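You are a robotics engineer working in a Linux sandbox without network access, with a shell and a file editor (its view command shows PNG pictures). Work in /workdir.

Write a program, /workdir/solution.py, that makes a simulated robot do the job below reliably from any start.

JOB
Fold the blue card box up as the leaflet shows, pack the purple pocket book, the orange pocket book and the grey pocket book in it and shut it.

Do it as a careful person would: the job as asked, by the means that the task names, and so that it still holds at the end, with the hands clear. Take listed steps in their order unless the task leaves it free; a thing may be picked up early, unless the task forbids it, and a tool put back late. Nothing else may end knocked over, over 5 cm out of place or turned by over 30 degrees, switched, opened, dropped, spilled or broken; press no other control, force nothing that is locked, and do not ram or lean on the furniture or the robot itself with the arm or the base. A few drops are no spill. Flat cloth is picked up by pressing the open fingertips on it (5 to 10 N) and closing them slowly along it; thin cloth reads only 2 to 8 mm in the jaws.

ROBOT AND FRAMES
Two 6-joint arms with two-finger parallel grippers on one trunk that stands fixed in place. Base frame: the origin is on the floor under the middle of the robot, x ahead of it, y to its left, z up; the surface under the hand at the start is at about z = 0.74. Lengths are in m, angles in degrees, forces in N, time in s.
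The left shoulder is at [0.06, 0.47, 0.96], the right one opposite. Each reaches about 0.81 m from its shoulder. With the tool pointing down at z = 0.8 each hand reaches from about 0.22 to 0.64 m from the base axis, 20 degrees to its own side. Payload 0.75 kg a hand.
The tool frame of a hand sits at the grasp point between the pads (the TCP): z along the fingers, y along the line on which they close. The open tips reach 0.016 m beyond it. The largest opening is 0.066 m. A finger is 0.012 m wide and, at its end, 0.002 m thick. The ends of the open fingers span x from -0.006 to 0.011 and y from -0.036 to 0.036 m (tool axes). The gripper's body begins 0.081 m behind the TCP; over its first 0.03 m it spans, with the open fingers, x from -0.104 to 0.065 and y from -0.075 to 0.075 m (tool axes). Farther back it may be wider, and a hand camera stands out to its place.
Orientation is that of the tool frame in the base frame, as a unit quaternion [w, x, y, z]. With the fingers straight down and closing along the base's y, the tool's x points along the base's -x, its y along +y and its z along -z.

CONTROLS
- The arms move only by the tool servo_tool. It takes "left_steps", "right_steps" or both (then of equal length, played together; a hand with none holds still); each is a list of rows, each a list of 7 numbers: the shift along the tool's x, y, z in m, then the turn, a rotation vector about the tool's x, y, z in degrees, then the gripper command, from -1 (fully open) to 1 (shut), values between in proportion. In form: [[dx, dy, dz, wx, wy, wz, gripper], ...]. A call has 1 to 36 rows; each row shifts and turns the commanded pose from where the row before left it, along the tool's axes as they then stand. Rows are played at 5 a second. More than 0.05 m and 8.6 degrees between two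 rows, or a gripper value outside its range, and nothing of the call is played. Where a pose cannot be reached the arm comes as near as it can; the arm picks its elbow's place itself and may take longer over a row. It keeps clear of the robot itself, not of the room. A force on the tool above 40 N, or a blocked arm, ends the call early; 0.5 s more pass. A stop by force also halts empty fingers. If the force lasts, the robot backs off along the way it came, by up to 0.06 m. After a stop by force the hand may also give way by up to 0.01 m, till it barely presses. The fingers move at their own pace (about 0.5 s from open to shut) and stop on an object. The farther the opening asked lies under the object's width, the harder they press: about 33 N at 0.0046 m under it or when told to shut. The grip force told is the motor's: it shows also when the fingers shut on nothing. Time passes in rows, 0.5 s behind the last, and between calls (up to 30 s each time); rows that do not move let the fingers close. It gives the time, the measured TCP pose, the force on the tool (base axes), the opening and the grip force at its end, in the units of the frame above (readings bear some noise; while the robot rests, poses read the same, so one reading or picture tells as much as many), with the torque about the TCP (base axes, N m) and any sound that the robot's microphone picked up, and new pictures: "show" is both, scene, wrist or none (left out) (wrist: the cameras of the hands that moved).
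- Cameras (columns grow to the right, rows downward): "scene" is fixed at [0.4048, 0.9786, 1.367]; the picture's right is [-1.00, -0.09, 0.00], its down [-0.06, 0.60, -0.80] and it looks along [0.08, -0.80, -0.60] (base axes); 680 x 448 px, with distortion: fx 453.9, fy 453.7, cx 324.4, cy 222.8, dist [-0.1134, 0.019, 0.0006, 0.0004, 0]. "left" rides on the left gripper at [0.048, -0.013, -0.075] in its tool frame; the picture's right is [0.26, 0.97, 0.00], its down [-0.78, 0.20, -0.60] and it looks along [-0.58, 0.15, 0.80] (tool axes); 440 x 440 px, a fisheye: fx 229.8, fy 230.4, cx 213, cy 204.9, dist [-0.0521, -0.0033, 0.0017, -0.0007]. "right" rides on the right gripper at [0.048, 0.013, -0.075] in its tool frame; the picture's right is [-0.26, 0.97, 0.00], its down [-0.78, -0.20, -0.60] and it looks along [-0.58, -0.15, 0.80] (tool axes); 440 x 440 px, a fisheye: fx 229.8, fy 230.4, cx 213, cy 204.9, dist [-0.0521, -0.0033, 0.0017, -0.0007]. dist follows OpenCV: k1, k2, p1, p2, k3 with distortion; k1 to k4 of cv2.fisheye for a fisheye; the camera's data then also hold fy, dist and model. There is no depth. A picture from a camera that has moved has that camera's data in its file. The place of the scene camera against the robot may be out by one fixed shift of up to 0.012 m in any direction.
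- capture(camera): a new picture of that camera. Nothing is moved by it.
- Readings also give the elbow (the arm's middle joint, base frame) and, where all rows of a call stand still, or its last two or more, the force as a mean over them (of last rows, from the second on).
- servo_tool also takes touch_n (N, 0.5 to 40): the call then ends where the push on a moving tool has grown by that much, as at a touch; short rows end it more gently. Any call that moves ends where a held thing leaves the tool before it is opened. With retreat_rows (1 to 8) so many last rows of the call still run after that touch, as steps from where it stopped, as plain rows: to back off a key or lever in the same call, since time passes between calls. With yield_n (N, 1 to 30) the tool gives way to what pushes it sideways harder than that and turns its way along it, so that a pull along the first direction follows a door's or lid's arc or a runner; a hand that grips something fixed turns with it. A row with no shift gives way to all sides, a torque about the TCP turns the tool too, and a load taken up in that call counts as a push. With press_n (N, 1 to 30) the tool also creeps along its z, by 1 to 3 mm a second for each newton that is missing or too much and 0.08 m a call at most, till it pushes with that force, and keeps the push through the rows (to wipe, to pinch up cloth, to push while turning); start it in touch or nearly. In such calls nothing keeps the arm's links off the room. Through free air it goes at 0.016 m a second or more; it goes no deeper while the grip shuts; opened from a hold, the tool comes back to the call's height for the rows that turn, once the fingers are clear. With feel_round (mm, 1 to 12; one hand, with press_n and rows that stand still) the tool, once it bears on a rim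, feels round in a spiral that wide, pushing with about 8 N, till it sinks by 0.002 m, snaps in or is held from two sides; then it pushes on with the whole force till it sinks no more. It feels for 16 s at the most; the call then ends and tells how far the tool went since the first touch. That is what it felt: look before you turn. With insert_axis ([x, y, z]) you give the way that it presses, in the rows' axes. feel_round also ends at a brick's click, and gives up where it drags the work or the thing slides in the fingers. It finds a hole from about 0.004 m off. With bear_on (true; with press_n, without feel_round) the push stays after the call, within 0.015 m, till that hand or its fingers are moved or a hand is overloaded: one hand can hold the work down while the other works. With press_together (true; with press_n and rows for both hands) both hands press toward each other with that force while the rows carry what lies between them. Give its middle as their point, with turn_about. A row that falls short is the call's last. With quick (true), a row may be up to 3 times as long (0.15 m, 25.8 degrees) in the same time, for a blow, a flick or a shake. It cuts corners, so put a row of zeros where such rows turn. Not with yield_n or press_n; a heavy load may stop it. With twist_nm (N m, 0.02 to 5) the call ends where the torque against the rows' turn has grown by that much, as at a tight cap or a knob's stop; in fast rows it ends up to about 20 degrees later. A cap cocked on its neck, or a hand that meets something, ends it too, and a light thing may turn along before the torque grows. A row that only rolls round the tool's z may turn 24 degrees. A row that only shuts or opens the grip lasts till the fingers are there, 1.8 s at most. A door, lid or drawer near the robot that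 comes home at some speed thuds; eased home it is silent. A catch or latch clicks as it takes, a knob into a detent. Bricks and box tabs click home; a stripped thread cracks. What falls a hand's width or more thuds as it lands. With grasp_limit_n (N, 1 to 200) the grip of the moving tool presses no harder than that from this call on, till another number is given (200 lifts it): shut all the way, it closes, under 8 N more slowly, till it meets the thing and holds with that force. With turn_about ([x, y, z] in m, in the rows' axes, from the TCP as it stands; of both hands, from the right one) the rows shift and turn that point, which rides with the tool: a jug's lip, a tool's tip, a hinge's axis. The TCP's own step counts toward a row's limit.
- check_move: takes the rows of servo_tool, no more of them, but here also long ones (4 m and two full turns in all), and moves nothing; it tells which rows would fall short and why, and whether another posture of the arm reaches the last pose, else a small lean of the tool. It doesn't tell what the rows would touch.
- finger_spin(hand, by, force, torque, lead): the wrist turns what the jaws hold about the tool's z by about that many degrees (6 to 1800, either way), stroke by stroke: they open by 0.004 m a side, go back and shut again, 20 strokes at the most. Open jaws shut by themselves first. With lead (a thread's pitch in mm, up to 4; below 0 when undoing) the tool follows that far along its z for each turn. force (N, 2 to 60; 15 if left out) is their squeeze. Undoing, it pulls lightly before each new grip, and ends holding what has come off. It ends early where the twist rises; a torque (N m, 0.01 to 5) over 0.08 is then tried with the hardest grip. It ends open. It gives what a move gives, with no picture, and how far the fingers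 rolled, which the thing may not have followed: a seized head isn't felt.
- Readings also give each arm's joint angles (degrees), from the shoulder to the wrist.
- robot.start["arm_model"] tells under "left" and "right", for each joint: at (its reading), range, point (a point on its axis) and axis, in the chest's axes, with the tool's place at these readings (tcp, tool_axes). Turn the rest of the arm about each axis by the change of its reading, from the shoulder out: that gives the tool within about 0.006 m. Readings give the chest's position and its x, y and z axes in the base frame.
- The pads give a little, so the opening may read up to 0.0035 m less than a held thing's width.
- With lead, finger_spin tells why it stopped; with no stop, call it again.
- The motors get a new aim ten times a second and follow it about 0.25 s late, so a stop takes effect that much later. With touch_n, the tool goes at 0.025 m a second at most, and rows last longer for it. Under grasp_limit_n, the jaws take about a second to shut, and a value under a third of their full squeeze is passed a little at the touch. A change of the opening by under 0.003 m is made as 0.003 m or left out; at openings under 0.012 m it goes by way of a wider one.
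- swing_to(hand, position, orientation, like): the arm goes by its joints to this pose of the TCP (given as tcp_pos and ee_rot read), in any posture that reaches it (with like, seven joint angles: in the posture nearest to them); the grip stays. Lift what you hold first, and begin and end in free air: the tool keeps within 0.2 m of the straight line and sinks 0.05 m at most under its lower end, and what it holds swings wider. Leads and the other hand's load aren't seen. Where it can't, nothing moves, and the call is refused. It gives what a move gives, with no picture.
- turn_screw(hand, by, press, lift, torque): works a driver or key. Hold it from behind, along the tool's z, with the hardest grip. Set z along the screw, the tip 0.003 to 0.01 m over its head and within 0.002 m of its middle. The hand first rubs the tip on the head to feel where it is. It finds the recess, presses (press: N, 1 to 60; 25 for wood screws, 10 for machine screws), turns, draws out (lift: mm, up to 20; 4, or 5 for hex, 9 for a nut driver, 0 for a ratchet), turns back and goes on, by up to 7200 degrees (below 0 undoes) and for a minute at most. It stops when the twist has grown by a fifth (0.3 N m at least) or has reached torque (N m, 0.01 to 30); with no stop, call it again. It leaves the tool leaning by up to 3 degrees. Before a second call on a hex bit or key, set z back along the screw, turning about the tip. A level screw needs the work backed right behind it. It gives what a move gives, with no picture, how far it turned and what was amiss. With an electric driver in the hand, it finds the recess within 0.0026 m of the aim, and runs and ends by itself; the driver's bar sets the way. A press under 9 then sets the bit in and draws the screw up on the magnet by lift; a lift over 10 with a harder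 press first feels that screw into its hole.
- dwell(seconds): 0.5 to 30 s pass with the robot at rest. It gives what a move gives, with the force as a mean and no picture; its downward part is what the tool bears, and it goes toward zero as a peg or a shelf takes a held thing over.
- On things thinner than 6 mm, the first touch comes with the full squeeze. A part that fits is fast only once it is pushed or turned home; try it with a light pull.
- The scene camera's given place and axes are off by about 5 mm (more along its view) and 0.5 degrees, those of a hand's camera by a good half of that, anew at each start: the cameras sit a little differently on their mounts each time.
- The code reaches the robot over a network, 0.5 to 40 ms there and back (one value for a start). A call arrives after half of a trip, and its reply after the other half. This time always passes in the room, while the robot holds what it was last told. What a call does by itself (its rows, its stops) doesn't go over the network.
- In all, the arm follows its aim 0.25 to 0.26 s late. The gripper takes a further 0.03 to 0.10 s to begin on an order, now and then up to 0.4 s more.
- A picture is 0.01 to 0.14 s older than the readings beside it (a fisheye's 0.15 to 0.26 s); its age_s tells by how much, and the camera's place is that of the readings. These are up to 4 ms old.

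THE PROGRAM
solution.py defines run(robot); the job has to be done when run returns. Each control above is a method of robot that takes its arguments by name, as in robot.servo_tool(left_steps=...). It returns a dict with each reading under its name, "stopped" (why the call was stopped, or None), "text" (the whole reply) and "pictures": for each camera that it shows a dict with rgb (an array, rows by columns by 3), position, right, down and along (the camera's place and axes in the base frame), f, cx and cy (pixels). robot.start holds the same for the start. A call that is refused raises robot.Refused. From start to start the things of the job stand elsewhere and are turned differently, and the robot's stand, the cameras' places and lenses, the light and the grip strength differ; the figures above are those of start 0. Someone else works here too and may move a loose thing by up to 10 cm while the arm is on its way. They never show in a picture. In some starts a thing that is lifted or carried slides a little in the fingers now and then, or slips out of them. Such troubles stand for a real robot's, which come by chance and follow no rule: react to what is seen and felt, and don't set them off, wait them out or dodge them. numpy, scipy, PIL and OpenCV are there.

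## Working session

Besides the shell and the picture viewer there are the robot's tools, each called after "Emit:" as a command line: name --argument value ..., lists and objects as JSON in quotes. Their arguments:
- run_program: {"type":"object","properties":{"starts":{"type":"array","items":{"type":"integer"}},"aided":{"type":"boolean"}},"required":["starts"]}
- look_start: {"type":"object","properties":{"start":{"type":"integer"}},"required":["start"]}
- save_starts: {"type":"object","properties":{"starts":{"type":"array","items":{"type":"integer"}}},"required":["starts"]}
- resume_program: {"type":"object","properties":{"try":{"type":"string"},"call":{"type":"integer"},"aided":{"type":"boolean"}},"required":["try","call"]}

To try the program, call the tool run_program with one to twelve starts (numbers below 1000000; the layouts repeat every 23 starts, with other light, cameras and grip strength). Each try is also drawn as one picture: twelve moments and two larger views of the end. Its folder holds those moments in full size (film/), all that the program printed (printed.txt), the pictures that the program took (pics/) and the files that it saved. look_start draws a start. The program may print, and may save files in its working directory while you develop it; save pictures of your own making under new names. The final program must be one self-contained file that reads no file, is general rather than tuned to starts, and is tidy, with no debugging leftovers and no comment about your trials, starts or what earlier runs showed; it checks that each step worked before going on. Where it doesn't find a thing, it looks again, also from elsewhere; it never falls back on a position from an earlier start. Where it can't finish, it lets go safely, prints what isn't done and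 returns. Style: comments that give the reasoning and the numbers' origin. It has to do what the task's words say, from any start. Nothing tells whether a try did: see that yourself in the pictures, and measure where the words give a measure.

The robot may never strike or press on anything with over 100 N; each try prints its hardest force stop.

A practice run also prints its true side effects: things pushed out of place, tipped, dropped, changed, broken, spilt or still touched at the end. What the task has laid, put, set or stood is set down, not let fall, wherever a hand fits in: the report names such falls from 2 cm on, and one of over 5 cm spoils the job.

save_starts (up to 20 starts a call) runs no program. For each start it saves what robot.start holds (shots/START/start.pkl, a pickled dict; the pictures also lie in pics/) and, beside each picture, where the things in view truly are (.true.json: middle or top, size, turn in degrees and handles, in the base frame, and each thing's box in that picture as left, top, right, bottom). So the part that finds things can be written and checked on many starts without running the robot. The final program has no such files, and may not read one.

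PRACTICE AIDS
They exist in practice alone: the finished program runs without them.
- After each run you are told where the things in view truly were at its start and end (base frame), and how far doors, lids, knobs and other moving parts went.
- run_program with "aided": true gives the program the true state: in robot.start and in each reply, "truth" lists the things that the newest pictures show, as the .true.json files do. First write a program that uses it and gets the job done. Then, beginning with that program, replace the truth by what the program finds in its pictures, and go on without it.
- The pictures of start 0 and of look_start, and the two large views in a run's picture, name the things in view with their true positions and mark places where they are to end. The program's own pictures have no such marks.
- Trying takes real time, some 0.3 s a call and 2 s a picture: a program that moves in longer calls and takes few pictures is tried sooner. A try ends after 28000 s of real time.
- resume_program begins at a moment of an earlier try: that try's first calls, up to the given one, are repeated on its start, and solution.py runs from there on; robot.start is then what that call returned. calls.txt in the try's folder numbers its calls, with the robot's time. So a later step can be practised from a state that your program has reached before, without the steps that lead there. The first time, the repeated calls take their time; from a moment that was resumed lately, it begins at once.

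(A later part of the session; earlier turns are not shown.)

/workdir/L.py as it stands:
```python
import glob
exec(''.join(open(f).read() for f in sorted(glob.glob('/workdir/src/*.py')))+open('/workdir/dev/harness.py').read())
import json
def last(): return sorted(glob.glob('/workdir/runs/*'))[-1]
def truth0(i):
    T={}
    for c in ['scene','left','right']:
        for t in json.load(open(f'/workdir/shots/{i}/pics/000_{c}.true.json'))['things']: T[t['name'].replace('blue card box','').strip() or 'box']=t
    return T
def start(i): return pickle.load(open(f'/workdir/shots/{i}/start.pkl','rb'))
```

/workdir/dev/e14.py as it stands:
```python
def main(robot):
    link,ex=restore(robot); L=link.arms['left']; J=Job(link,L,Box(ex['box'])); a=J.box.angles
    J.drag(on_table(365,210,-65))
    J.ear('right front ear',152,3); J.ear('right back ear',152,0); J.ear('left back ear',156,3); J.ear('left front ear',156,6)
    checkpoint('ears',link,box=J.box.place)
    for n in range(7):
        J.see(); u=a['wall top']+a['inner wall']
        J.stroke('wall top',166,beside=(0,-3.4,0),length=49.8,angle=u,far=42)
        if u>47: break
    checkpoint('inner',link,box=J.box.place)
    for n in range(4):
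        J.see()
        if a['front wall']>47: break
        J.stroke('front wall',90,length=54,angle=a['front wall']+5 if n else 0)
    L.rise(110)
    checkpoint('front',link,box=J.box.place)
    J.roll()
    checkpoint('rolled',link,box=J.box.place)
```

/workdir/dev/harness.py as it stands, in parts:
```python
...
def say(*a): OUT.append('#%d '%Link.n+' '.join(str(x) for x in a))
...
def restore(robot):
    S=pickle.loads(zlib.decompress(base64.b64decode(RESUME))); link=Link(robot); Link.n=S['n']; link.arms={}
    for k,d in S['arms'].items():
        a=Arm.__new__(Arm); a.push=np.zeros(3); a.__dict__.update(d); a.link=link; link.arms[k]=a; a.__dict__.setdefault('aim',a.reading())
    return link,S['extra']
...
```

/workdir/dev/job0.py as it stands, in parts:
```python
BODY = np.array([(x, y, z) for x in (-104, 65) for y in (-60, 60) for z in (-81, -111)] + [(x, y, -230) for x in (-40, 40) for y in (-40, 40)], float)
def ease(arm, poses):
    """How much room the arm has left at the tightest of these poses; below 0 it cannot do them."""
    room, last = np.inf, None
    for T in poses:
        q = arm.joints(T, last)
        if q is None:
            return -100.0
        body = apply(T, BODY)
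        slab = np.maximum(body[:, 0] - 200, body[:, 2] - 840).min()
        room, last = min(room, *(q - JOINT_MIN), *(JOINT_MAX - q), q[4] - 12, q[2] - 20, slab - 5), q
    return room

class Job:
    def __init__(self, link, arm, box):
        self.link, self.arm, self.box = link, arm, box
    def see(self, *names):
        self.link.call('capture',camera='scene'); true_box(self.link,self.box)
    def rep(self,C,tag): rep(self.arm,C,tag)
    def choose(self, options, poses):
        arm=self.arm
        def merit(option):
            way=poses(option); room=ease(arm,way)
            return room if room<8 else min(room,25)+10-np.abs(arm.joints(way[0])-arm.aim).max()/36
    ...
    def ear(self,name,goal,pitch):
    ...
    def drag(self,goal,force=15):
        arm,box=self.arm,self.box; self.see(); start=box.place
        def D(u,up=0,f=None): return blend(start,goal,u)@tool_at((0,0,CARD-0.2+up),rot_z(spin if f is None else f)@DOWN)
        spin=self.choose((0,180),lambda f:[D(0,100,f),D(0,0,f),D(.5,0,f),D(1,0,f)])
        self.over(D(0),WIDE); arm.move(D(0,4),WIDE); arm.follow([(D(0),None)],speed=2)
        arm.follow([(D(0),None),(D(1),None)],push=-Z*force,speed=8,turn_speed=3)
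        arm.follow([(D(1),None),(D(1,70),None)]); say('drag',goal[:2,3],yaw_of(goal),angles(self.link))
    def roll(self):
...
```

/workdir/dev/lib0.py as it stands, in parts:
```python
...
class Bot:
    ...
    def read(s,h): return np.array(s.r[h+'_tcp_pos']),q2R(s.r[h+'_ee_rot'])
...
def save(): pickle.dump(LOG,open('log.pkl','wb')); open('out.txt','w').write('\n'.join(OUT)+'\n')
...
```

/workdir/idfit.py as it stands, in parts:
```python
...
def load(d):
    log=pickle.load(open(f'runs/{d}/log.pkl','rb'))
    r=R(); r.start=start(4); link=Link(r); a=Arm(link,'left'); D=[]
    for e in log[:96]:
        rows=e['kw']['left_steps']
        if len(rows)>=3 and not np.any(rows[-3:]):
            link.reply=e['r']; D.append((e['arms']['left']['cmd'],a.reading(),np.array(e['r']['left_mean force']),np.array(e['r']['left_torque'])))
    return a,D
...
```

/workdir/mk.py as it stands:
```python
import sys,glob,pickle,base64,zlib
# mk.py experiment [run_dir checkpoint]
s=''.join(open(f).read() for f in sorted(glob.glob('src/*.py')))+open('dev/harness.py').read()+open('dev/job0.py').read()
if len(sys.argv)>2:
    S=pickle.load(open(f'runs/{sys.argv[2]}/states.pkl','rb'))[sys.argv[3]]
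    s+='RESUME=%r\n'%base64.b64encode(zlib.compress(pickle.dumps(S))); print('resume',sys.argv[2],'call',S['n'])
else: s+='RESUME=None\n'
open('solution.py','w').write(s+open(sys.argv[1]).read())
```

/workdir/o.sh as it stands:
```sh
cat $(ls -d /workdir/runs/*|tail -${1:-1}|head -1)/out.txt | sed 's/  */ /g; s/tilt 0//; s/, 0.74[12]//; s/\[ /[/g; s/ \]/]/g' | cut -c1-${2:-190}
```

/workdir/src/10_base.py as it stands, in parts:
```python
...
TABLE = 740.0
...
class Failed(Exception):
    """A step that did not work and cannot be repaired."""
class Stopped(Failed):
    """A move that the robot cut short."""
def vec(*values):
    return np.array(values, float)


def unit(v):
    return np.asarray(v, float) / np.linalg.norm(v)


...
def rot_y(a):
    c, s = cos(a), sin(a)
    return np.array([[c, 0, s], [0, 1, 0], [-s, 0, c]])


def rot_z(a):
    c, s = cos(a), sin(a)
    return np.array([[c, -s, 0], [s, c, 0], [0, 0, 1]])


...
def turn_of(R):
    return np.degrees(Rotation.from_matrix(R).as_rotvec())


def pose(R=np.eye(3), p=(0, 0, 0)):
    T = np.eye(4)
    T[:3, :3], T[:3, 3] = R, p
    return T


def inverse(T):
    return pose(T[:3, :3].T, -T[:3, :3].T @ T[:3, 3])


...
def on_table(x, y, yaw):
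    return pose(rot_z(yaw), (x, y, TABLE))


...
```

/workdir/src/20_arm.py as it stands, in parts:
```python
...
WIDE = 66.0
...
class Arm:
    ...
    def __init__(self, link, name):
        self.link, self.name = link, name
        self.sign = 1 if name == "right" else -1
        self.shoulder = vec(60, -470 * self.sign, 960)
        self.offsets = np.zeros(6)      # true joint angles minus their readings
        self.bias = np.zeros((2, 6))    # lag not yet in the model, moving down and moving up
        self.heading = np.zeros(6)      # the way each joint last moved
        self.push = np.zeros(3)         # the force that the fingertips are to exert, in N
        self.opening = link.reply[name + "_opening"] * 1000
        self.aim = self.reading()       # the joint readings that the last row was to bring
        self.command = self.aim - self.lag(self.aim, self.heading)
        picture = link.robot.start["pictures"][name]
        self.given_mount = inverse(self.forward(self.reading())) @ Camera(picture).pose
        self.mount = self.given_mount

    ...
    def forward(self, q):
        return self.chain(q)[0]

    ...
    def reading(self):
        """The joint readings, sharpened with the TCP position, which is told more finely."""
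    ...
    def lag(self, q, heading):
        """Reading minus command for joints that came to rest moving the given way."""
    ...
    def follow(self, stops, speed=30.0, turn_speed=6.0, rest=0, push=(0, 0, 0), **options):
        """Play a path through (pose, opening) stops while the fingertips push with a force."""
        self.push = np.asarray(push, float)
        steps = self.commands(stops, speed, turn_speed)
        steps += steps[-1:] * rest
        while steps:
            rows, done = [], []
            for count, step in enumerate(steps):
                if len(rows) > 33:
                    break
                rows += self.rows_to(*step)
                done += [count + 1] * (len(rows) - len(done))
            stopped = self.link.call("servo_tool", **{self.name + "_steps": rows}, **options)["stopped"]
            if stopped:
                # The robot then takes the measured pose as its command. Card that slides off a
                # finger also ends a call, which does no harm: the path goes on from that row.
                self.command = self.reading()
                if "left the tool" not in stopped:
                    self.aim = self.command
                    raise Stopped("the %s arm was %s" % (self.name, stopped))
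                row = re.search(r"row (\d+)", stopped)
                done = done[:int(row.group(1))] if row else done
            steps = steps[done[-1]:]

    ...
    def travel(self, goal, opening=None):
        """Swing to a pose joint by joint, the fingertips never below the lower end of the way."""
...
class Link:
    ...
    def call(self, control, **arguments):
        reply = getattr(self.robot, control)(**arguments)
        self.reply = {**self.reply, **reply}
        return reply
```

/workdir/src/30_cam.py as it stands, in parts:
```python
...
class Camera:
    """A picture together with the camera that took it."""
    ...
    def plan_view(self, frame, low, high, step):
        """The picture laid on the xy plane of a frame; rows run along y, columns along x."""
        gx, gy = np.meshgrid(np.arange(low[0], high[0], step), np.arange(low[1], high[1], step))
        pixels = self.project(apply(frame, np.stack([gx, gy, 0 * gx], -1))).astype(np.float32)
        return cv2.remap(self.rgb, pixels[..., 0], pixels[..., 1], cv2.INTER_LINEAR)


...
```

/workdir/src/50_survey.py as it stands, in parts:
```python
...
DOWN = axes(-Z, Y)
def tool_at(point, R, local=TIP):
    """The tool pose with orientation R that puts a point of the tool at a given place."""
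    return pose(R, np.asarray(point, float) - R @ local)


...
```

```bash
cd /workdir && ./o.sh
```

```text
#105 drag [365. 210.] -65.0 LS=81.2 RS=83.7 | box [0.36, 0.195] -75 
#111 grip tips [109.4 -95.2 31.5] [107.6 -95.1 31.7] open 1.8 33.3 F [-1. -1. 3.] LS=81.1 RS=84.5 | box [0.36, 0.195] -76  
#113 turned tips [92.6 -27.9 34.2] [94.3 -27. 34.] open 1.9 33.0 F [-5. -4. 5.] LS=81.1 RS=87.6 RFE=151.1 BW=1.2 | box [0.363, 0.191, 0.743] -76 tilt 1 
#117 LS=81.1 RS=84.2 RFE=88.3 | box [0.361, 0.191] -77 
#126 grip tips [108.3 93.4 30.6] [110.1 93.4 30.5] open 1.8 32.9 F [3. 2. 6.] LS=81.1 RS=84.1 RFE=88.2 RBE=-0.9 | box [0.361, 0.191] -77  
#128 turned tips [94.3 31.7 33.7] [92.7 32.6 33.8] open 1.9 32.8 F [-6. -3. 2.] LS=81.1 RS=86.2 RFE=88.1 RBE=133.4 FW=1.1 BW=-0.7 | box [0.336, 0.16] -59 tilt 1 
#132 LS=81.1 RS=84.5 RFE=88.1 RBE=74.5 FW=1 | box [0.335, 0.162] -60 
#138 grip tips [-107.8 94.5 32.1] [-109.6 94.5 31.9] open 1.8 32.8 F [0. 1. 3.] LS=84.4 RS=84.4 LFE=1.4 RBE=74.5 FW=0.9 | box [0.335, 0.16] -60  
#140 turned tips [-91.2 28.8 35.9] [-89.5 29.6 36.1] open 1.9 32.9 F [3. 2. 3.] LS=88.1 LFE=3.4 RFE=88.1 LBE=152.8 RBE=74.5 FW=1.1 BW=-0.5 | box [0.331, 0.158, 0.746] -62 tilt 2 
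#144 LS=83.5 RS=84.4 LFE=2.6 RFE=88.1 LBE=89.4 RBE=74.5 FW=1.1 | box [0.332, 0.159] -61 
#154 grip tips [-111.5 -96.8 84.6] [-111.5 -96.8 84.6] open 0.0 25.8 F [1. -0. 2.] LS=83.4 RS=84.4 LFE=2.5 RFE=88.1 LBE=89.4 RBE=74.5 FW=1.1 | box [0.332, 0.159] -61  
#156 turned tips [-93.3 -29.8 90.] [-93.3 -29.8 90.] open 0.0 25.4 F [5. 1. -2.] LS=83.1 RS=84.4 LFE=2.3 RFE=88.1 LBE=89.4 RBE=74.5 FW=1.1 | box [0.332, 0.159] -61  
#160 LS=83.1 RS=84.4 LFE=2.3 RFE=88.1 LBE=89.4 RBE=74.5 FW=1.1 | box [0.333, 0.159] -61 
#160 checkpoint ears
#161 Traceback (most recent call last):
 File "solution.py", line 673, in run
 try: main(robot)
 ~~~~^^^^^^^
 File "solution.py", line 814, in main
 J.stroke('wall top',166,beside=(0,-3.4,0),length=49.8,angle=u,far=42)
 ~~~~~~~~^^^^^^^^^^^^^^^^^^^^^^^^^^^^^^^^^^^^^^^^^^^^^^^^^^^^^^^^^^^^^
 File "solution.py", line 744, in stroke
 flip=self.choose((1,-1),lambda f:[P(0,WIDE,100,0,f)]+[P(a,WIDE,0,0,f) for a in np.linspace(0,top,5)]+[P(top,20,0,0,f)])
 File "solution.py", line 726, in choose
 if merit(best)<0: raise Failed('out of reach')
 ^^^^^^^^^^^^^^^^^^^^^^^^^^^^
<run_path>.Failed: out of reach
```

```bash
cd /workdir && cat > dev/e15.py <<'EOF'
def main(robot):
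    link,ex=restore(robot); L=link.arms['left']
    first=True
    for spin in (0,90,-90,180):
      L.travel(tool_at((380,330,900),rot_z(spin)@DOWN),WIDE)
      for tilt in (0,40,-25):
        res=[]
        for z in (3,30,60,100,140):
            R=rot_y(tilt)@rot_z(spin)@DOWN; T=tool_at((400,330,TABLE+z),R)
            st=inverse(L.forward(L.command))@T
            rows=[[*st[:3,3]/1000,*turn_of(st[:3,:3]),-1]]+[[*(R.T@vec(-0.007,0,0)),0,0,0,-1]]*35
            r=robot.check_move(left_steps=[[float(v) for v in r] for r in rows])
            if first: say(r); first=False
            m=re.search(r'[Rr]ows? (\d+)',r['text']); res.append(400-7*(int(m.group(1))-1) if m else None)
        say(spin,tilt,res)
EOF
python3 mk.py dev/e15.py 007_start4 cal
python3 - <<'EOF'
from L import *
from PIL import Image
ims=[]
for i in range(23):
    c=Camera(start(i)['pictures']['scene'])
    im=c.plan_view(on_table(0,0,-90),(-750,100),(550,1000),4.0)[::-1].astype(np.uint8).copy()
    px=lambda x,y:(int((750-y)/4),int((1000-x)/4))
    cv2.circle(im,px(60,470),int(580/4),(0,255,0),1); cv2.circle(im,px(60,-470),int(580/4),(255,0,0),1); cv2.line(im,px(200,750),px(200,-550),(255,255,255),1)
    cv2.putText(im,str(i),(2,16),0,0.6,(255,255,0),2); ims.append(im)
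ims.append(ims[0]*0)
Image.fromarray(np.vstack([np.hstack(ims[k:k+4]) for k in range(0,24,4)])).save('v/a.png')
EOF
```

```text
resume 007_start4 call 16
```

Emit:
resume_program --try "007_start4" --call 16 --aided true

```text
start 4: the program ran to its end; ended at 40 s after 64 calls; force stops 0; side effects: none; picture: runs/029_start4/film.png
truly, at the start (base frame, m): blue card box middle [0.367, 0.157, 0.741], turned -74.0 degrees; purple pocket book middle [0.413, -0.101, 0.748], turned 72.0 degrees; blue card box inside top [0.369, 0.157, 0.743], turned -74.0 degrees; orange pocket book middle [0.335, -0.221, 0.748], turned 152.0 degrees; grey pocket book middle [0.337, -0.456, 0.748], turned 105.0 degrees; blue card box right front ear middle [0.318, 0.006, 0.741], turned to -0.0 degrees (shut 90.0, open 0.0); blue card box right side middle [0.404, 0.031, 0.741], turned to 0.0 degrees (shut 90.0, open 0.0); blue card box front wall middle [0.283, 0.132, 0.741], turned to -0.0 degrees (shut 90.0, open 0.0); blue card box wall top middle [0.256, 0.124, 0.741], turned to -0.0 degrees (shut 90.0, open 0.0); blue card box inner wall middle [0.231, 0.117, 0.741], turned to -0.0 degrees (shut 90.0, open 0.0); blue card box right back ear middle [0.488, 0.056, 0.741], turned to 0.0 degrees (shut 90.0, open 0.0); blue card box back wall middle [0.452, 0.182, 0.741], turned to -0.0 degrees (shut 90.0, open 0.0); blue card box left front ear middle [0.244, 0.257, 0.741], turned to -0.0 degrees (shut 90.0, open 0.0); blue card box left side middle [0.33, 0.282, 0.741], turned to 0.0 degrees (shut 90.0, open 0.0); letter i block middle [0.245, -0.217, 0.752], turned -88.0 degrees; blue card box right lid wing middle [0.568, 0.091, 0.741], turned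 to 0.0 degrees (shut 90.0, open 0.0)
truly, at the end (base frame, m): blue card box middle [0.367, 0.157, 0.741], turned -74.0 degrees; purple pocket book middle [0.413, -0.101, 0.748], turned 72.0 degrees; blue card box inside top [0.369, 0.157, 0.743], turned -74.0 degrees; orange pocket book middle [0.335, -0.221, 0.748], turned 152.0 degrees; grey pocket book middle [0.337, -0.456, 0.748], turned 105.0 degrees; blue card box left back ear middle [0.415, 0.307, 0.741], turned to 0.0 degrees (shut 90.0, open 0.0); blue card box left side middle [0.33, 0.282, 0.741], turned to 0.0 degrees (shut 90.0, open 0.0); blue card box left lid wing middle [0.501, 0.321, 0.741], turned to 0.0 degrees (shut 90.0, open 0.0); blue card box left front ear middle [0.244, 0.257, 0.741], turned to -0.0 degrees (shut 90.0, open 0.0); blue card box back wall middle [0.452, 0.182, 0.741], turned to -0.0 degrees (shut 90.0, open 0.0); blue card box lid middle [0.532, 0.205, 0.741], turned to -0.0 degrees (shut 90.0, open 0.0); blue card box front wall middle [0.283, 0.132, 0.741], turned to -0.0 degrees (shut 90.0, open 0.0); blue card box wall top middle [0.256, 0.124, 0.741], turned to -0.0 degrees (shut 90.0, open 0.0); blue card box lid flap middle [0.607, 0.227, 0.741], turned to 0.0 degrees (shut 90.0, open 0.0); blue card box inner wall middle [0.231, 0.117, 0.741], turned to -0.0 degrees (shut 90.0, open 0.0); letter i block middle [0.245, -0.217, 0.752], turned -88.0 degrees
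truly, parts that move: blue card box right front ear turns from 90 (shut) to 0 (open) degrees: -0 at the start, -0 to -0 on the way, -0 at the end; blue card box right side turns from 90 (shut) to 0 (open) degrees: 0 at the start, 0 to 0 on the way, 0 at the end; blue card box front wall turns from 90 (shut) to 0 (open) degrees: -0 at the start, -0 to -0 on the way, -0 at the end; blue card box wall top turns from 90 (shut) to 0 (open) degrees: -0 at the start, -0 to -0 on the way, -0 at the end; blue card box inner wall turns from 90 (shut) to 0 (open) degrees: -0 at the start, -0 to -0 on the way, -0 at the end; blue card box right back ear turns from 90 (shut) to 0 (open) degrees: 0 at the start, 0 to 0 on the way, 0 at the end; blue card box back wall turns from 90 (shut) to 0 (open) degrees: -0 at the start, -0 to -0 on the way, -0 at the end; blue card box left front ear turns from 90 (shut) to 0 (open) degrees: -0 at the start, -0 to -0 on the way, -0 at the end
```

```bash
cd /workdir && ./o.sh 1 900
```

```text
#17 {'stopped': None, 'text': "left hand would fall short: row 25, 26, 27, 28, 29, 30, 31, 32, 33, 34, 35, 36 (row 25: the arm would meet the robot's body; short by 0.003 m and 0.0 degrees; no clear posture reaches the last pose from here)", 'left hand would fall short': "row 25, 26, 27, 28, 29, 30, 31, 32, 33, 34, 35, 36 (row 25: the arm would meet the robot's body; short by 0.003 m and 0.0 degrees; no clear posture reaches the last pose from here)", 'truth': [{'name': 'blue card box', 'centre': [0.367, 0.157], 'size': [0.213, 0.128, 0.003], 'yaw': -74.0, 'tilt': 0, 'foot_top_z': [0.74, 0.743]}, {'name': 'purple pocket book', 'centre': [0.413, -0.101, 0.748], 'size': [0.054, 0.082, 0.017], 'yaw': 72.0, 'tilt': 0, 'foot_top_z': [0.74, 0.757]}, {'name':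 'blue card box inside', 'top': [0.369, 0.157, 0.743], 'size': [0.186, 0.091], 'yaw': -74.0}, {'name': 'orange pocket book', 'centre': [0.
#17 0 0 [232, 197, 183, None, None]
#17 0 40 [162, 176, 176, None, None]
#17 0 -25 [267, 267, 204, 169, None]
#18 90 0 [246, 232, 218, None, None]
#18 90 40 [197, 197, 197, None, None]
#18 90 -25 [400, 393, 330, 239, 204]
#19 -90 0 [246, 232, 225, None, None]
#19 -90 40 [197, 197, 197, None, None]
#19 -90 -25 [288, 281, 253, 211, None]
#20 180 0 [204, 197, 190, None, None]
#20 180 40 [169, 176, 176, 162, None]
#20 180 -25 [330, 323, 211, 176, None]
```

View /workdir/v/a.png

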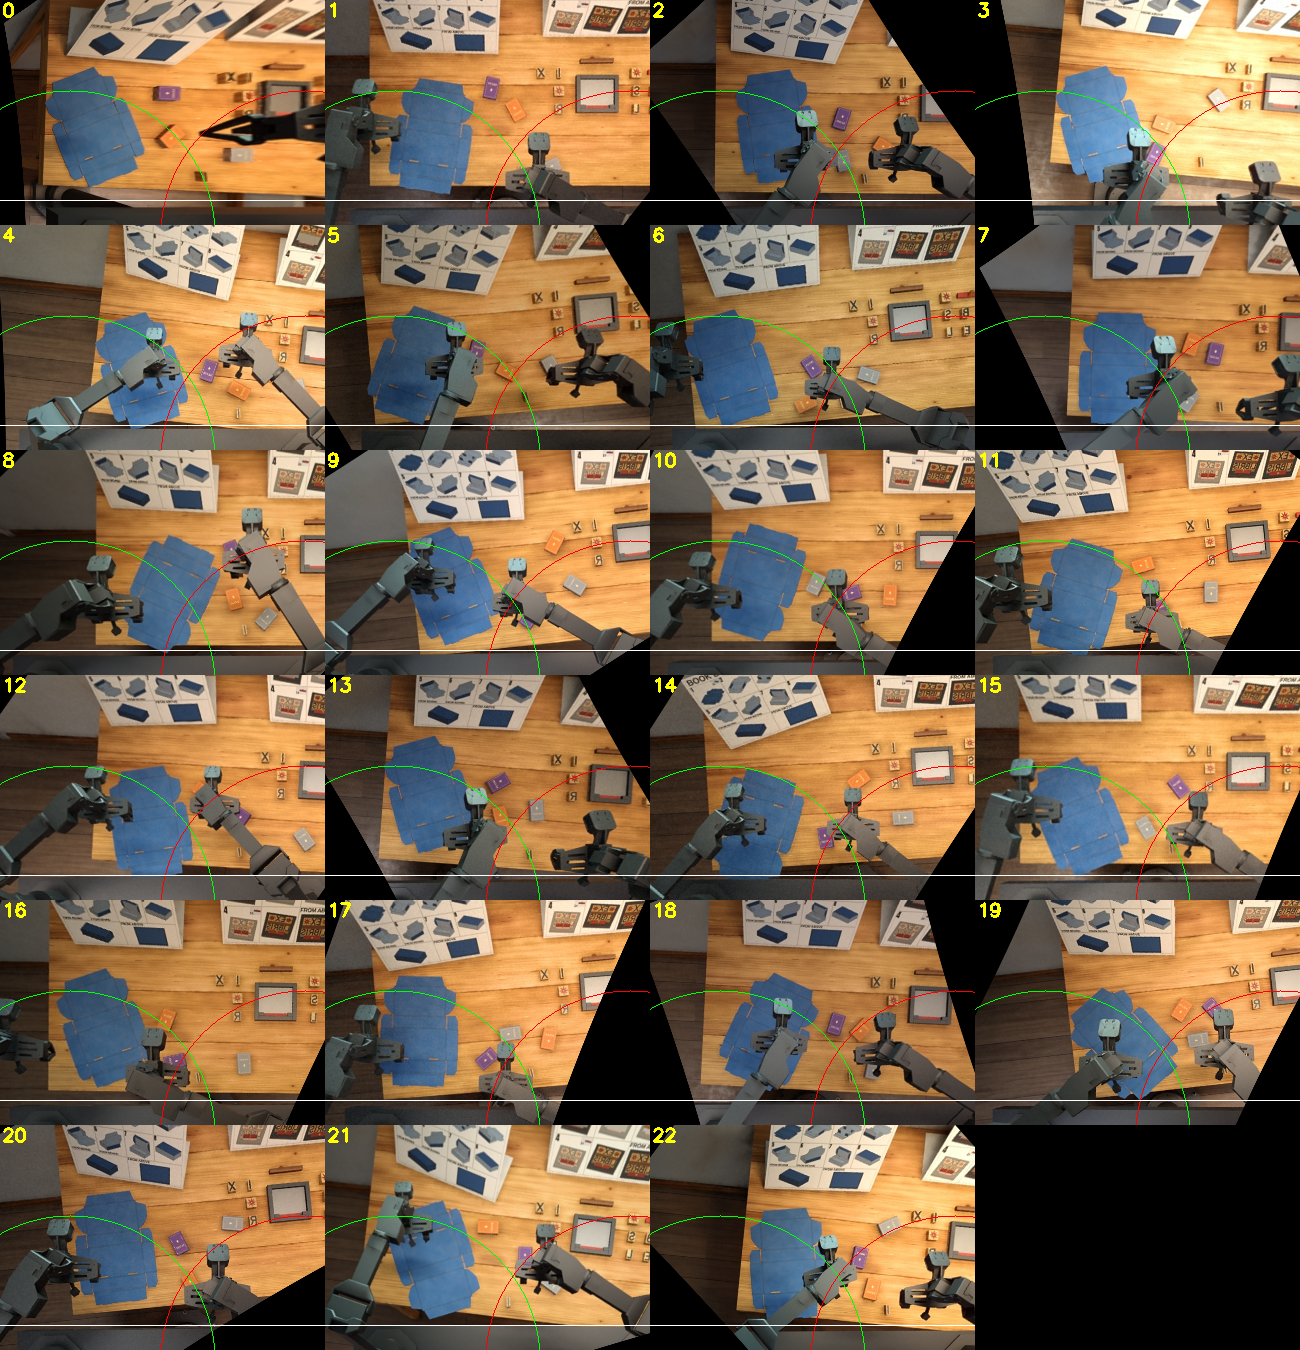

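```bash
cd /workdir && python3 - <<'EOF'
s=open('dev/job0.py').read()
s=s.replace("for y in (-60, 60) for z in (-81, -111)]","for y in (-30, 30) for z in (-70, -111)] + [(x*(7+25*u), y*(36+39*u), 16-97*u) for x in (-1,1) for y in (-1,1) for u in (0,.25,.5,.75,1)]").replace("body[:, 0] - 200","body[:, 0] - 175")
s=s.replace("""push=-Z*force,speed=8,turn_speed=3)
""","""push=-Z*force+0.4*force*unit(goal[:3,3]-start[:3,3]),speed=8,turn_speed=3); self.rep(goal,'dragged')
""").replace("spin if f is None else f)@DOWN)","spin if f is None else f)@DOWN)")
open('dev/job0.py','w').write(s)
s=open('dev/e14.py').read()
s=s.replace("J.drag(on_table(365,210,-65))","J.drag(on_table(380,200,-61),8); J.drag(on_table(400,225,-61),20)")
s=s.replace("J.ear('right front ear',152,3); J.ear('right back ear',152,0); J.ear('left back ear',156,3); J.ear('left front ear',156,6)","J.ear('right back ear',152,3); J.ear('left front ear',152,3)")
open('dev/e14.py','w').write(s)
EOF
python3 mk.py dev/e14.py 028_start4 ears
```

```text
resume 028_start4 call 160
```

Emit:
resume_program --try "028_start4" --call 160 --aided true

```text
start 4: the program ran to its end; ended at 344 s after 30 calls; force stops 0; side effects: book box left front ear is still touched; picture: runs/030_start4/film.png
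truly, at the start (base frame, m): blue card box middle [0.367, 0.157, 0.741], turned -74.0 degrees; purple pocket book middle [0.413, -0.101, 0.748], turned 72.0 degrees; blue card box inside top [0.369, 0.157, 0.743], turned -74.0 degrees; orange pocket book middle [0.335, -0.221, 0.748], turned 152.0 degrees; grey pocket book middle [0.337, -0.456, 0.748], turned 105.0 degrees; blue card box right front ear middle [0.318, 0.006, 0.741], turned to -0.0 degrees (shut 90.0, open 0.0); blue card box right side middle [0.404, 0.031, 0.741], turned to 0.0 degrees (shut 90.0, open 0.0); blue card box front wall middle [0.283, 0.132, 0.741], turned to -0.0 degrees (shut 90.0, open 0.0); blue card box wall top middle [0.256, 0.124, 0.741], turned to -0.0 degrees (shut 90.0, open 0.0); blue card box inner wall middle [0.231, 0.117, 0.741], turned to -0.0 degrees (shut 90.0, open 0.0); blue card box right back ear middle [0.488, 0.056, 0.741], turned to 0.0 degrees (shut 90.0, open 0.0); blue card box back wall middle [0.452, 0.182, 0.741], turned to -0.0 degrees (shut 90.0, open 0.0); blue card box left front ear middle [0.244, 0.257, 0.741], turned to -0.0 degrees (shut 90.0, open 0.0); blue card box left side middle [0.33, 0.282, 0.741], turned to 0.0 degrees (shut 90.0, open 0.0); letter i block middle [0.245, -0.217, 0.752], turned -88.0 degrees; blue card box right lid wing middle [0.568, 0.091, 0.741], turned to 0.0 degrees (shut 90.0, open 0.0)
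truly, at the end (base frame, m): blue card box middle [0.333, 0.159, 0.742], turned -61.0 degrees; purple pocket book middle [0.413, -0.101, 0.748], turned 72.0 degrees; blue card box inside top [0.335, 0.16, 0.743], turned -61.0 degrees; orange pocket book middle [0.335, -0.221, 0.748], turned 152.0 degrees; grey pocket book middle [0.337, -0.456, 0.748], turned 105.0 degrees; blue card box right back ear middle [0.433, 0.119, 0.768], turned to 74.5 degrees (shut 90.0, open 0.0); blue card box right side middle [0.385, 0.064, 0.766], turned to 84.3 degrees (shut 90.0, open 0.0); blue card box right front ear middle [0.317, 0.06, 0.768], turned to 88.1 degrees (shut 90.0, open 0.0); blue card box back wall middle [0.411, 0.202, 0.742], turned to -0.0 degrees (shut 90.0, open 0.0); blue card box right lid wing middle [0.543, 0.138, 0.742], turned to 0.1 degrees (shut 90.0, open 0.0); blue card box lid middle [0.483, 0.241, 0.742], turned to 0.1 degrees (shut 90.0, open 0.0); blue card box left back ear middle [0.347, 0.261, 0.769], turned to 89.4 degrees (shut 90.0, open 0.0); blue card box front wall middle [0.256, 0.117, 0.742], turned to 1.0 degrees (shut 90.0, open 0.0); blue card box left side middle [0.281, 0.256, 0.765], turned to 82.1 degrees (shut 90.0, open 0.0); blue card box wall top middle [0.232, 0.104, 0.742], turned to 0.0 degrees (shut 90.0, open 0.0); blue card box lid flap middle [0.552, 0.279, 0.742], turned to 0.0 degrees (shut 90.0, open 0.0)
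truly, parts that move: blue card box right front ear turns from 90 (shut) to 0 (open) degrees: -0 at the start, -0 to 151.2 on the way, 88.1 at the end; blue card box right side turns from 90 (shut) to 0 (open) degrees: 0 at the start, 0 to 87.6 on the way, 84.3 at the end; blue card box front wall turns from 90 (shut) to 0 (open) degrees: -0 at the start, -0 to 1.3 on the way, 1 at the end; blue card box wall top turns from 90 (shut) to 0 (open) degrees: -0 at the start, -0 to -0 on the way, 0 at the end; blue card box inner wall turns from 90 (shut) to 0 (open) degrees: -0 at the start, -0 to -0 on the way, -0 at the end; blue card box right back ear turns from 90 (shut) to 0 (open) degrees: 0 at the start, -0.9 to 133.5 on the way, 74.5 at the end; blue card box back wall turns from 90 (shut) to 0 (open) degrees: -0 at the start, -0.8 to 1.2 on the way, -0 at the end; blue card box left front ear turns from 90 (shut) to 0 (open) degrees: -0 at the start, -0.3 to 3.7 on the way, 1.9 at the end
EXC
```

```bash
cd /workdir && ./o.sh 1 250 | sed 's/[LR]BE=[0-9.]* //g'
```

```text
#166 dragged tips [-5.4 -31.6 51.8] [-5.4 34.4 51.2] open 66.0 0.1 F [-6. -3. 2.] LS=82.9 RS=84.4 LFE=2.2 RFE=88.1 FW=1.1 | box [0.333, 0.159] -61  
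#167 drag [380. 200.] -61.0 LS=82.8 RS=84.4 LFE=2.1 RFE=88.1 FW=1.1 | box [0.333, 0.159] -61 
#173 dragged tips [-15.6 -28.1 42.2] [-16.4 37.9 41.4] open 66.0 0.1 F [-5. -1. 2.] LS=82.6 RS=84.3 RFE=88.1 FW=1 | box [0.333, 0.159] -61  
#174 drag [400. 225.] -61.0 LS=82.6 RS=84.3 RFE=88.1 FW=1 | box [0.333, 0.159] -61 
#184 grip tips [72.1 68.9 64.8] [72.1 68.9 64.8] open 0.0 23.0 F [1. 0. 2.] LS=82.3 RS=84.3 RFE=88.1 FW=1 | box [0.333, 0.159] -61  
#185 turned tips [86.5 26.5 67.] [86.5 26.5 67.] open 0.0 23.5 F [-8. -1. 1.] LS=82.2 RS=84.3 RFE=88.1 FW=1 | box [0.333, 0.159] -61  
#189 LS=82.1 RS=84.3 RFE=88.1 FW=1 | box [0.333, 0.159] -61 
#190 Traceback (most recent call last):
 File "solution.py", line 673, in run
 try: main(robot)
 ~~~~^^^^^^^
 File "solution.py", line 810, in main
 J.ear('right back ear',152,3); J.ear('left front ear',152,3)
 ~~~~~^^^^^^^^^^^^^^^^^^^^^^^^
 File "solution.py", line 775, in ear
 flip=self.choose((1,-1),lambda f:[G(th,60,0,f)]+[G(a,0,0,f) for a in np.linspace(th,goal,7)])
 File "solution.py", line 726, in choose
 if merit(best)<0: raise Failed('out of reach')
 ^^^^^^^^^^^^^^^^^^^^^^^^^^^^
<run_path>.Failed: out of reach
```

```bash
cd /workdir && python3 -c "
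from L import *
import collections
seen=set()
for d in ('028_start4','030_start4'):
  g=pickle.load(open('runs/'+d+'/log.pkl','rb'))
  for e in g:
    for k,v in e['r'].items():
        if k not in ('truth','text','pictures') and (k not in seen or 'short' in k or 'reach' in k or 'note' in k): seen.add(k); print(e['n'],k,str(v)[:250] if len(seen)>20 else '')
" | tail -12
```

```text
100 right_elbow 
100 left joints allow a turn about the tool's z of 
100 chest position [-0.0001, -0.0001, 0.96]
100 chest axes [[1.0, 0.0, 0.0], [0.0, 1.0, 0.0], [0.0, 0.0, 1.0]]
111 left_mean force [-0.87, 0.37, 3.2]
111 right_mean force [-1.29, -1.58, -1.19]
148 left hand out of reach, approached as far as the arm can row 1 (row 1: the arm would meet the robot's body; short by 0.018 m and 1.0 degrees)
149 left hand out of reach, approached as far as the arm can row 1 (row 1: the arm would meet the robot's body; short by 0.004 m and 0.0 degrees)
150 left hand out of reach, approached as far as the arm can row 1 (row 1: the arm would meet the robot's body; short by 0.004 m and 0.0 degrees)
151 left hand out of reach, approached as far as the arm can row 1 (row 1: the arm would meet the robot's body; short by 0.004 m and 0.0 degrees)
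152 left hand out of reach, approached as far as the arm can row 1 (row 1: the arm would meet the robot's body; short by 0.003 m and 0.0 degrees)
153 left hand out of reach, approached as far as the arm can row 4 (row 4: the arm would meet the robot's body; short by 0.004 m and 0.0 degrees)
```

```bash
cd /workdir && python3 - <<'EOF'
s=open('src/20_arm.py').read()
s=s.replace('''            stopped = self.link.call("servo_tool", **{self.name + "_steps": rows}, **options)["stopped"]
''','''            reply = self.link.call("servo_tool", **{self.name + "_steps": rows}, **options)
            stopped = reply["stopped"]
            if not stopped and "out of reach" in reply["text"]:
                self.aim = self.reading()
                self.command = self.aim - self.lag(self.aim, self.heading)
                raise Stopped("the %s arm fell short of a pose" % self.name)
''')
open('src/20_arm.py','w').write(s)
s=open('dev/e14.py').read()
s=s.replace("J.drag(on_table(380,200,-61),8); J.drag(on_table(400,225,-61),20)","J.drag(on_table(385,200,-77),8); J.drag(on_table(410,225,-77),20)")
s=s.replace("J.ear('right back ear',152,3); J.ear('left front ear',152,3)","[J.ear(n+' ear',152,3) for n in ('right front','right back','left back','left front')]")
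open('dev/e14.py','w').write(s)
EOF
python3 mk.py dev/e14.py 027_start4 sides
```

```text
resume 027_start4 call 98
```

Emit:
resume_program --try "027_start4" --call 98 --aided true

```text
start 4: the program ran to its end; ended at 293 s after 65 calls; force stops 0; side effects: none; picture: runs/031_start4/film.png
truly, at the start (base frame, m): blue card box middle [0.367, 0.157, 0.741], turned -74.0 degrees; purple pocket book middle [0.413, -0.101, 0.748], turned 72.0 degrees; blue card box inside top [0.369, 0.157, 0.743], turned -74.0 degrees; orange pocket book middle [0.335, -0.221, 0.748], turned 152.0 degrees; grey pocket book middle [0.337, -0.456, 0.748], turned 105.0 degrees; blue card box right front ear middle [0.318, 0.006, 0.741], turned to -0.0 degrees (shut 90.0, open 0.0); blue card box right side middle [0.404, 0.031, 0.741], turned to 0.0 degrees (shut 90.0, open 0.0); blue card box front wall middle [0.283, 0.132, 0.741], turned to -0.0 degrees (shut 90.0, open 0.0); blue card box wall top middle [0.256, 0.124, 0.741], turned to -0.0 degrees (shut 90.0, open 0.0); blue card box inner wall middle [0.231, 0.117, 0.741], turned to -0.0 degrees (shut 90.0, open 0.0); blue card box right back ear middle [0.488, 0.056, 0.741], turned to 0.0 degrees (shut 90.0, open 0.0); blue card box back wall middle [0.452, 0.182, 0.741], turned to -0.0 degrees (shut 90.0, open 0.0); blue card box left front ear middle [0.244, 0.257, 0.741], turned to -0.0 degrees (shut 90.0, open 0.0); blue card box left side middle [0.33, 0.282, 0.741], turned to 0.0 degrees (shut 90.0, open 0.0); letter i block middle [0.245, -0.217, 0.752], turned -88.0 degrees; blue card box right lid wing middle [0.568, 0.091, 0.741], turned to 0.0 degrees (shut 90.0, open 0.0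)
truly, at the end (base frame, m): blue card box middle [0.372, 0.198, 0.742], turned -69.0 degrees; purple pocket book middle [0.413, -0.101, 0.748], turned 72.0 degrees; blue card box inside top [0.374, 0.199, 0.743], turned -69.0 degrees; orange pocket book middle [0.335, -0.221, 0.748], turned 152.0 degrees; grey pocket book middle [0.337, -0.456, 0.748], turned 105.0 degrees; blue card box left front ear middle [0.285, 0.251, 0.769], turned to 87.4 degrees (shut 90.0, open 0.0); blue card box left side middle [0.333, 0.3, 0.765], turned to 82.2 degrees (shut 90.0, open 0.0); blue card box front wall middle [0.29, 0.166, 0.742], turned to 0.9 degrees (shut 90.0, open 0.0); blue card box wall top middle [0.265, 0.156, 0.742], turned to 0.4 degrees (shut 90.0, open 0.0); blue card box left back ear middle [0.401, 0.298, 0.769], turned to 85.5 degrees (shut 90.0, open 0.0); blue card box inner wall middle [0.24, 0.146, 0.743], turned to 0.1 degrees (shut 90.0, open 0.0); blue card box right front ear middle [0.344, 0.1, 0.769], turned to 88.5 degrees (shut 90.0, open 0.0); blue card box back wall middle [0.455, 0.23, 0.742], turned to -0.0 degrees (shut 90.0, open 0.0); blue card box right side middle [0.412, 0.096, 0.765], turned to 82.2 degrees (shut 90.0, open 0.0); blue card box right back ear middle [0.465, 0.144, 0.769], turned to 77.2 degrees (shut 90.0, open 0.0); blue card box left lid wing middle [0.491, 0.372, 0.742], turned to 0.0 degrees (shut 90.0, open 0.0)
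truly, parts that move: blue card box right front ear turns from 90 (shut) to 0 (open) degrees: -0 at the start, -0 to 151.8 on the way, 88.5 at the end; blue card box right side turns from 90 (shut) to 0 (open) degrees: 0 at the start, 0 to 87.7 on the way, 82.2 at the end; blue card box front wall turns from 90 (shut) to 0 (open) degrees: -0 at the start, -0 to 2.3 on the way, 0.9 at the end; blue card box wall top turns from 90 (shut) to 0 (open) degrees: -0 at the start, -0 to 0.4 on the way, 0.4 at the end; blue card box inner wall turns from 90 (shut) to 0 (open) degrees: -0 at the start, -0 to 0.1 on the way, 0.1 at the end; blue card box right back ear turns from 90 (shut) to 0 (open) degrees: 0 at the start, -0.2 to 138.4 on the way, 77.2 at the end; blue card box back wall turns from 90 (shut) to 0 (open) degrees: -0 at the start, -0.7 to 1.3 on the way, -0 at the end; blue card box left front ear turns from 90 (shut) to 0 (open) degrees: -0 at the start, -0.6 to 149.5 on the way, 87.4 at the end
EXC
```

```bash
cd /workdir && ./o.sh 1 250 | sed 's/[LR]BE=[0-9.]* //g' | grep -v 'grip t\|turned'
```

```text
#104 dragged tips [-1. 30.9 2.8] [-1.4 -34.9 2.8] open 65.8 0.1 F [3. 0. 3.] LS=81.1 RS=83.7 | box [0.379, 0.195] -78  
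#105 drag [385. 200.] -77.0 LS=81.1 RS=83.7 | box [0.379, 0.195] -78 
#109 dragged tips [8.5 19.9 2.3] [6.7 -46.1 2.4] open 66.0 0.5 F [2. -10. 22.] LS=81.1 RS=83.7 | box [0.398, 0.212] -79  
#110 drag [410. 225.] -77.0 LS=81.1 RS=83.6 | box [0.402, 0.217] -79 
#122 LS=81.1 RS=84 RFE=88.8 | box [0.403, 0.214] -79 
#137 LS=81 RS=82.3 RFE=88.6 FW=0.8 | box [0.38, 0.196] -65 
#150 LS=82 RS=82.2 RFE=88.5 FW=0.9 | box [0.369, 0.196] -71 
#162 LS=82.2 RS=82.2 LFE=87.4 RFE=88.5 FW=0.9 | box [0.372, 0.198] -69 
#162 checkpoint ears
#163 Traceback (most recent call last):
 File "solution.py", line 678, in run
 try: main(robot)
 ~~~~^^^^^^^
 File "solution.py", line 819, in main
 J.stroke('wall top',166,beside=(0,-3.4,0),length=49.8,angle=u,far=42)
 ~~~~~~~~^^^^^^^^^^^^^^^^^^^^^^^^^^^^^^^^^^^^^^^^^^^^^^^^^^^^^^^^^^^^^
 File "solution.py", line 749, in stroke
 flip=self.choose((1,-1),lambda f:[P(0,WIDE,100,0,f)]+[P(a,WIDE,0,0,f) for a in np.linspace(0,top,5)]+[P(top,20,0,0,f)])
 File "solution.py", line 731, in choose
 if merit(best)<0: raise Failed('out of reach')
 ^^^^^^^^^^^^^^^^^^^^^^^^^^^^
<run_path>.Failed: out of reach
```

```bash
cd /workdir && python3 - <<'EOF'
s=open('dev/job0.py').read()
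s=s.replace("""        if merit(best)<0: raise Failed('out of reach')
""","""        if merit(best)<0:
            g=np.arange(-150,151,15); ways=[poses(o) for o in options]
            for sh in sorted((vec(x,y,0) for x in g for y in g),key=np.linalg.norm):
                if any(ease(arm,(pose(p=sh)@T for T in way))>9 for way in ways):
                    self.drag(pose(p=sh)@self.box.place,10); raise Again()
            raise Failed('out of reach')
""").replace("class Job:","""class Again(Exception): pass
def again(f):
    def g(self,*a,**k):
        for n in range(4):
            try: return f(self,*a,**k)
            except Again: self.see()
    return g
class Job:""")
for n in ('stroke','ear','roll'): s=s.replace("    def %s("%n,"    @again\n    def %s("%n)
open('dev/job0.py','w').write(s)
s=open('dev/e14.py').read().split('\n')
open('dev/e14.py','w').write('\n'.join(s[:2]+s[5:]))
EOF
python3 mk.py dev/e14.py 031_start4 ears
```

```text
resume 031_start4 call 162
```

Emit:
resume_program --try "031_start4" --call 162 --aided true

```text
start 4: the program ran to its end; ended at 449 s after 112 calls; force stops 1, the hardest at 44 N; side effects: book box inner is still touched; picture: runs/032_start4/film.png
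truly, at the start (base frame, m): blue card box middle [0.367, 0.157, 0.741], turned -74.0 degrees; purple pocket book middle [0.413, -0.101, 0.748], turned 72.0 degrees; blue card box inside top [0.369, 0.157, 0.743], turned -74.0 degrees; orange pocket book middle [0.335, -0.221, 0.748], turned 152.0 degrees; grey pocket book middle [0.337, -0.456, 0.748], turned 105.0 degrees; blue card box right front ear middle [0.318, 0.006, 0.741], turned to -0.0 degrees (shut 90.0, open 0.0); blue card box right side middle [0.404, 0.031, 0.741], turned to 0.0 degrees (shut 90.0, open 0.0); blue card box front wall middle [0.283, 0.132, 0.741], turned to -0.0 degrees (shut 90.0, open 0.0); blue card box wall top middle [0.256, 0.124, 0.741], turned to -0.0 degrees (shut 90.0, open 0.0); blue card box inner wall middle [0.231, 0.117, 0.741], turned to -0.0 degrees (shut 90.0, open 0.0); blue card box right back ear middle [0.488, 0.056, 0.741], turned to 0.0 degrees (shut 90.0, open 0.0); blue card box back wall middle [0.452, 0.182, 0.741], turned to -0.0 degrees (shut 90.0, open 0.0); blue card box left front ear middle [0.244, 0.257, 0.741], turned to -0.0 degrees (shut 90.0, open 0.0); blue card box left side middle [0.33, 0.282, 0.741], turned to 0.0 degrees (shut 90.0, open 0.0); letter i block middle [0.245, -0.217, 0.752], turned -88.0 degrees; blue card box right lid wing middle [0.568, 0.091, 0.741], turned to 0.0 degrees (shut 90.0, open 0.0)
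truly, at the end (base frame, m): blue card box middle [0.423, 0.207, 0.741], turned -67.0 degrees; purple pocket book middle [0.413, -0.101, 0.748], turned 72.0 degrees; blue card box inside top [0.425, 0.208, 0.743], turned -67.0 degrees; orange pocket book middle [0.335, -0.221, 0.748], turned 152.0 degrees; grey pocket book middle [0.337, -0.456, 0.748], turned 105.0 degrees; blue card box wall top middle [0.361, 0.181, 0.789], turned to 95.9 degrees (shut 90.0, open 0.0); blue card box inner wall middle [0.386, 0.191, 0.788], turned to 5.8 degrees (shut 90.0, open 0.0); blue card box front wall middle [0.361, 0.181, 0.765], turned to 81.6 degrees (shut 90.0, open 0.0); blue card box right front ear middle [0.411, 0.115, 0.765], turned to 117.0 degrees (shut 90.0, open 0.0); blue card box right side middle [0.465, 0.11, 0.766], turned to 91.7 degrees (shut 90.0, open 0.0); blue card box left side middle [0.382, 0.305, 0.766], turned to 91.9 degrees (shut 90.0, open 0.0); blue card box right back ear middle [0.516, 0.161, 0.765], turned to 77.1 degrees (shut 90.0, open 0.0); blue card box left back ear middle [0.45, 0.305, 0.765], turned to 84.8 degrees (shut 90.0, open 0.0); blue card box back wall middle [0.504, 0.242, 0.741], turned to 0.0 degrees (shut 90.0, open 0.0); blue card box lid middle [0.581, 0.275, 0.742], turned to -0.0 degrees (shut 90.0, open 0.0); blue card box right lid wing middle [0.63, 0.166, 0.742], turned to 0.0 degrees (shut 90.0, open 0.0)
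truly, parts that move: blue card box right front ear turns from 90 (shut) to 0 (open) degrees: -0 at the start, -0 to 155.6 on the way, 117 at the end; blue card box right side turns from 90 (shut) to 0 (open) degrees: 0 at the start, 0 to 91.8 on the way, 91.7 at the end; blue card box front wall turns from 90 (shut) to 0 (open) degrees: -0 at the start, -0.6 to 116 on the way, 81.6 at the end; blue card box wall top turns from 90 (shut) to 0 (open) degrees: -0 at the start, -0 to 153.2 on the way, 95.9 at the end; blue card box inner wall turns from 90 (shut) to 0 (open) degrees: -0 at the start, -1.4 to 13.8 on the way, 5.8 at the end; blue card box right back ear turns from 90 (shut) to 0 (open) degrees: 0 at the start, -0.2 to 138.4 on the way, 77.1 at the end; blue card box back wall turns from 90 (shut) to 0 (open) degrees: -0 at the start, -0.9 to 1.3 on the way, 0 at the end; blue card box left front ear turns from 90 (shut) to 0 (open) degrees: -0 at the start, -0.6 to 149.5 on the way, 122.3 at the end
EXC
```

```bash
cd /workdir && ./o.sh 1 250 | sed 's/[LR]BE=[0-9.]* //g; s/LS=82.. RS=82.. LFE=87.. RFE=88.. //'
```

```text
#169 dragged tips [1.8 -33.4 2.7] [2.1 32.6 2.7] open 66.0 0.1 F [-6. -5. 7.] | box [0.4, 0.196] -68  
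#170 drag [402.56 197.94] -68.7542877748344 | box [0.401, 0.196] -68 
#179 top d=11.2 O=55.2 tips [24.3 1.9 35.1] [-8.9 2.4 2.5] open 46.6 0.0 F [8. -5. 14.] LS=82.1 RS=82.2 LFE=87 RFE=88.3 WT=12.6 IW=-0.8 | box [0.406, 0.197] -68  
#182 LS=82.1 RS=82.2 LFE=87 RFE=88.3 WT=12.6 IW=-0.8 | box [0.408, 0.201] -67 
#191 top d=11.9 O=52.9 tips [26.1 -1.5 39.7] [-11.3 -1.2 2.5] open 52.8 9.2 F [9. -9. 25.] LS=82.1 RS=82.2 LFE=87 RFE=88.3 WT=51.2 IW=13.8 | box [0.408, 0.2] -67  
#195 LS=82.1 RS=82.2 LFE=87 RFE=88.3 WT=25.4 | box [0.409, 0.2] -67 
#202 top d=15.4 O=46.9 tips [16.9 -1.7 35.7] [-16. -1.4 2.8] open 46.5 8.7 F [8. -9. 24.] LS=82.1 RS=82.2 RFE=88.3 WT=72.8 IW=12.1 | box [0.409, 0.2] -67  
#206 LS=82 RS=82.2 RFE=88.3 WT=44.3 IW=0.8 | box [0.41, 0.201] -67 
#214 top d=24.8 O=15.8 tips [-4.4 -0.5 22.] [-24.7 -0.5 2.] open 28.5 0.0 F [7. -6. 24.] LS=82 RS=82.2 RFE=88.3 WT=109.4 IW=8.4 | box [0.408, 0.201] -68  
#218 LS=82 RS=82.2 RFE=88.3 WT=60.9 IW=1.4 | box [0.409, 0.202] -68 
#224 closed d=36.5 top=45.0 end=9.5 tips [-25. -1. 10.4] [-33.3 -1.1 2.1] open 11.7 0.1 F [4. -5. 22.] LS=82 RS=82.2 RFE=94.3 WT=152.5 IW=7.3 | box [0.407, 0.201] -68  
#228 LS=82 RS=82.2 RFE=88.7 WT=90.2 IW=1.5 | box [0.409, 0.201] -68 
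#228 checkpoint inner
#237 top d=7.0 O=57.0 tips [28.7 -0.4 36.2] [-5.4 -0. 2.5] open 48.0 0.0 F [7. -3. 16.] LS=82 RS=82.2 RFE=88.3 FW=30.5 WT=96.8 IW=1.6 | box [0.414, 0.203] -68  
#240 LS=81.9 RS=82.2 RFE=88.1 FW=20.5 WT=90.2 IW=1.5 | box [0.416, 0.206] -67 
#248 top d=11.6 O=50.3 tips [20.2 -1.3 34.7] [-11.8 -1.2 2.8] open 45.1 8.8 F [8. -7. 23.] LS=81.9 RS=82.2 RFE=97.9 FW=77.4 WT=84.5 IW=0.9 | box [0.416, 0.206] -67  
#252 LS=81.9 RS=82.2 RFE=88.6 FW=41.5 WT=84.5 IW=0.9 | box [0.418, 0.207] -67 
#261 top d=22.7 O=14.3 tips [-2.4 0.3 22.8] [-23.3 0.3 2.2] open 29.3 0.1 F [10. -7. 23.] LS=53.5 RS=53.5 RFE=155.6 FW=115.7 WT=63.1 IW=-1.4 | box [0.417, 0.207] -67  
#265 LS=66 RS=67.7 RFE=91.2 FW=64.5 WT=73.5 IW=-1.4 | box [0.419, 0.209] -67 
#267 checkpoint front
#270 touch tips [-1.2 -123.9 77.7] [-1.1 -58.4 77.5] open 65.5 0.0 F [2. 0. 2.] LS=66 RS=67.7 LFE=90.6 RFE=91.2 FW=64.5 WT=73.5 IW=-1.4 | box [0.419, 0.209] -67  
#271 push tips [0.6 -106.3 71.1] [0.8 -40.8 71.1] open 65.5 0.1 F [-4. -3. 3.] LS=67.8 RS=69 LFE=99.1 RFE=98.2 FW=69.3 WT=81.2 | box [0.421, 0.21] -67  
#272 push tips [1.1 -94. 57.2] [0.5 -28.3 57.3] open 65.7 0.0 F [-6. -0. 7.] LS=82.2 RS=83 LFE=116.2 RFE=113 FW=77.1 WT=92.1 IW=1.3 | box [0.421, 0.21] -67  
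#273 push tips [4. -87.8 47.7] [3. -22.5 48.1] open 65.3 0.2 F [-10. -5. 19.] LS=92 RS=91.8 LFE=122.2 RFE=117.8 FW=81.5 WT=96 IW=5.9 | box [0.422, 0.208] -67  
#274 Traceback (most recent call last):
 File "solution.py", line 678, in run
 try: main(robot)
 ~~~~^^^^^^^
 File "solution.py", line 840, in main
 J.roll()
 ~~~~~~^^
 File "solution.py", line 723, in g
 try: return f(self,*a,**k)
 ~^^^^^^^^^^^^^
 File "solution.py", line 820, in roll
 arm.follow([(P(t,u),None)],speed=4); self.rep(box.place,'push')
 ~~~~~~~~~~^^^^^^^^^^^^^^^^^^^^^^^^^
 File "solution.py", line 281, in follow
 raise Stopped("the %s arm was %s" % (self.name, stopped))
<run_path>.Stopped: the left arm was stopped in row 4 (left hand): the force on the tool passed its limit at 44 N (the readings are from after the stop); the commanded pose is now the measured one
```

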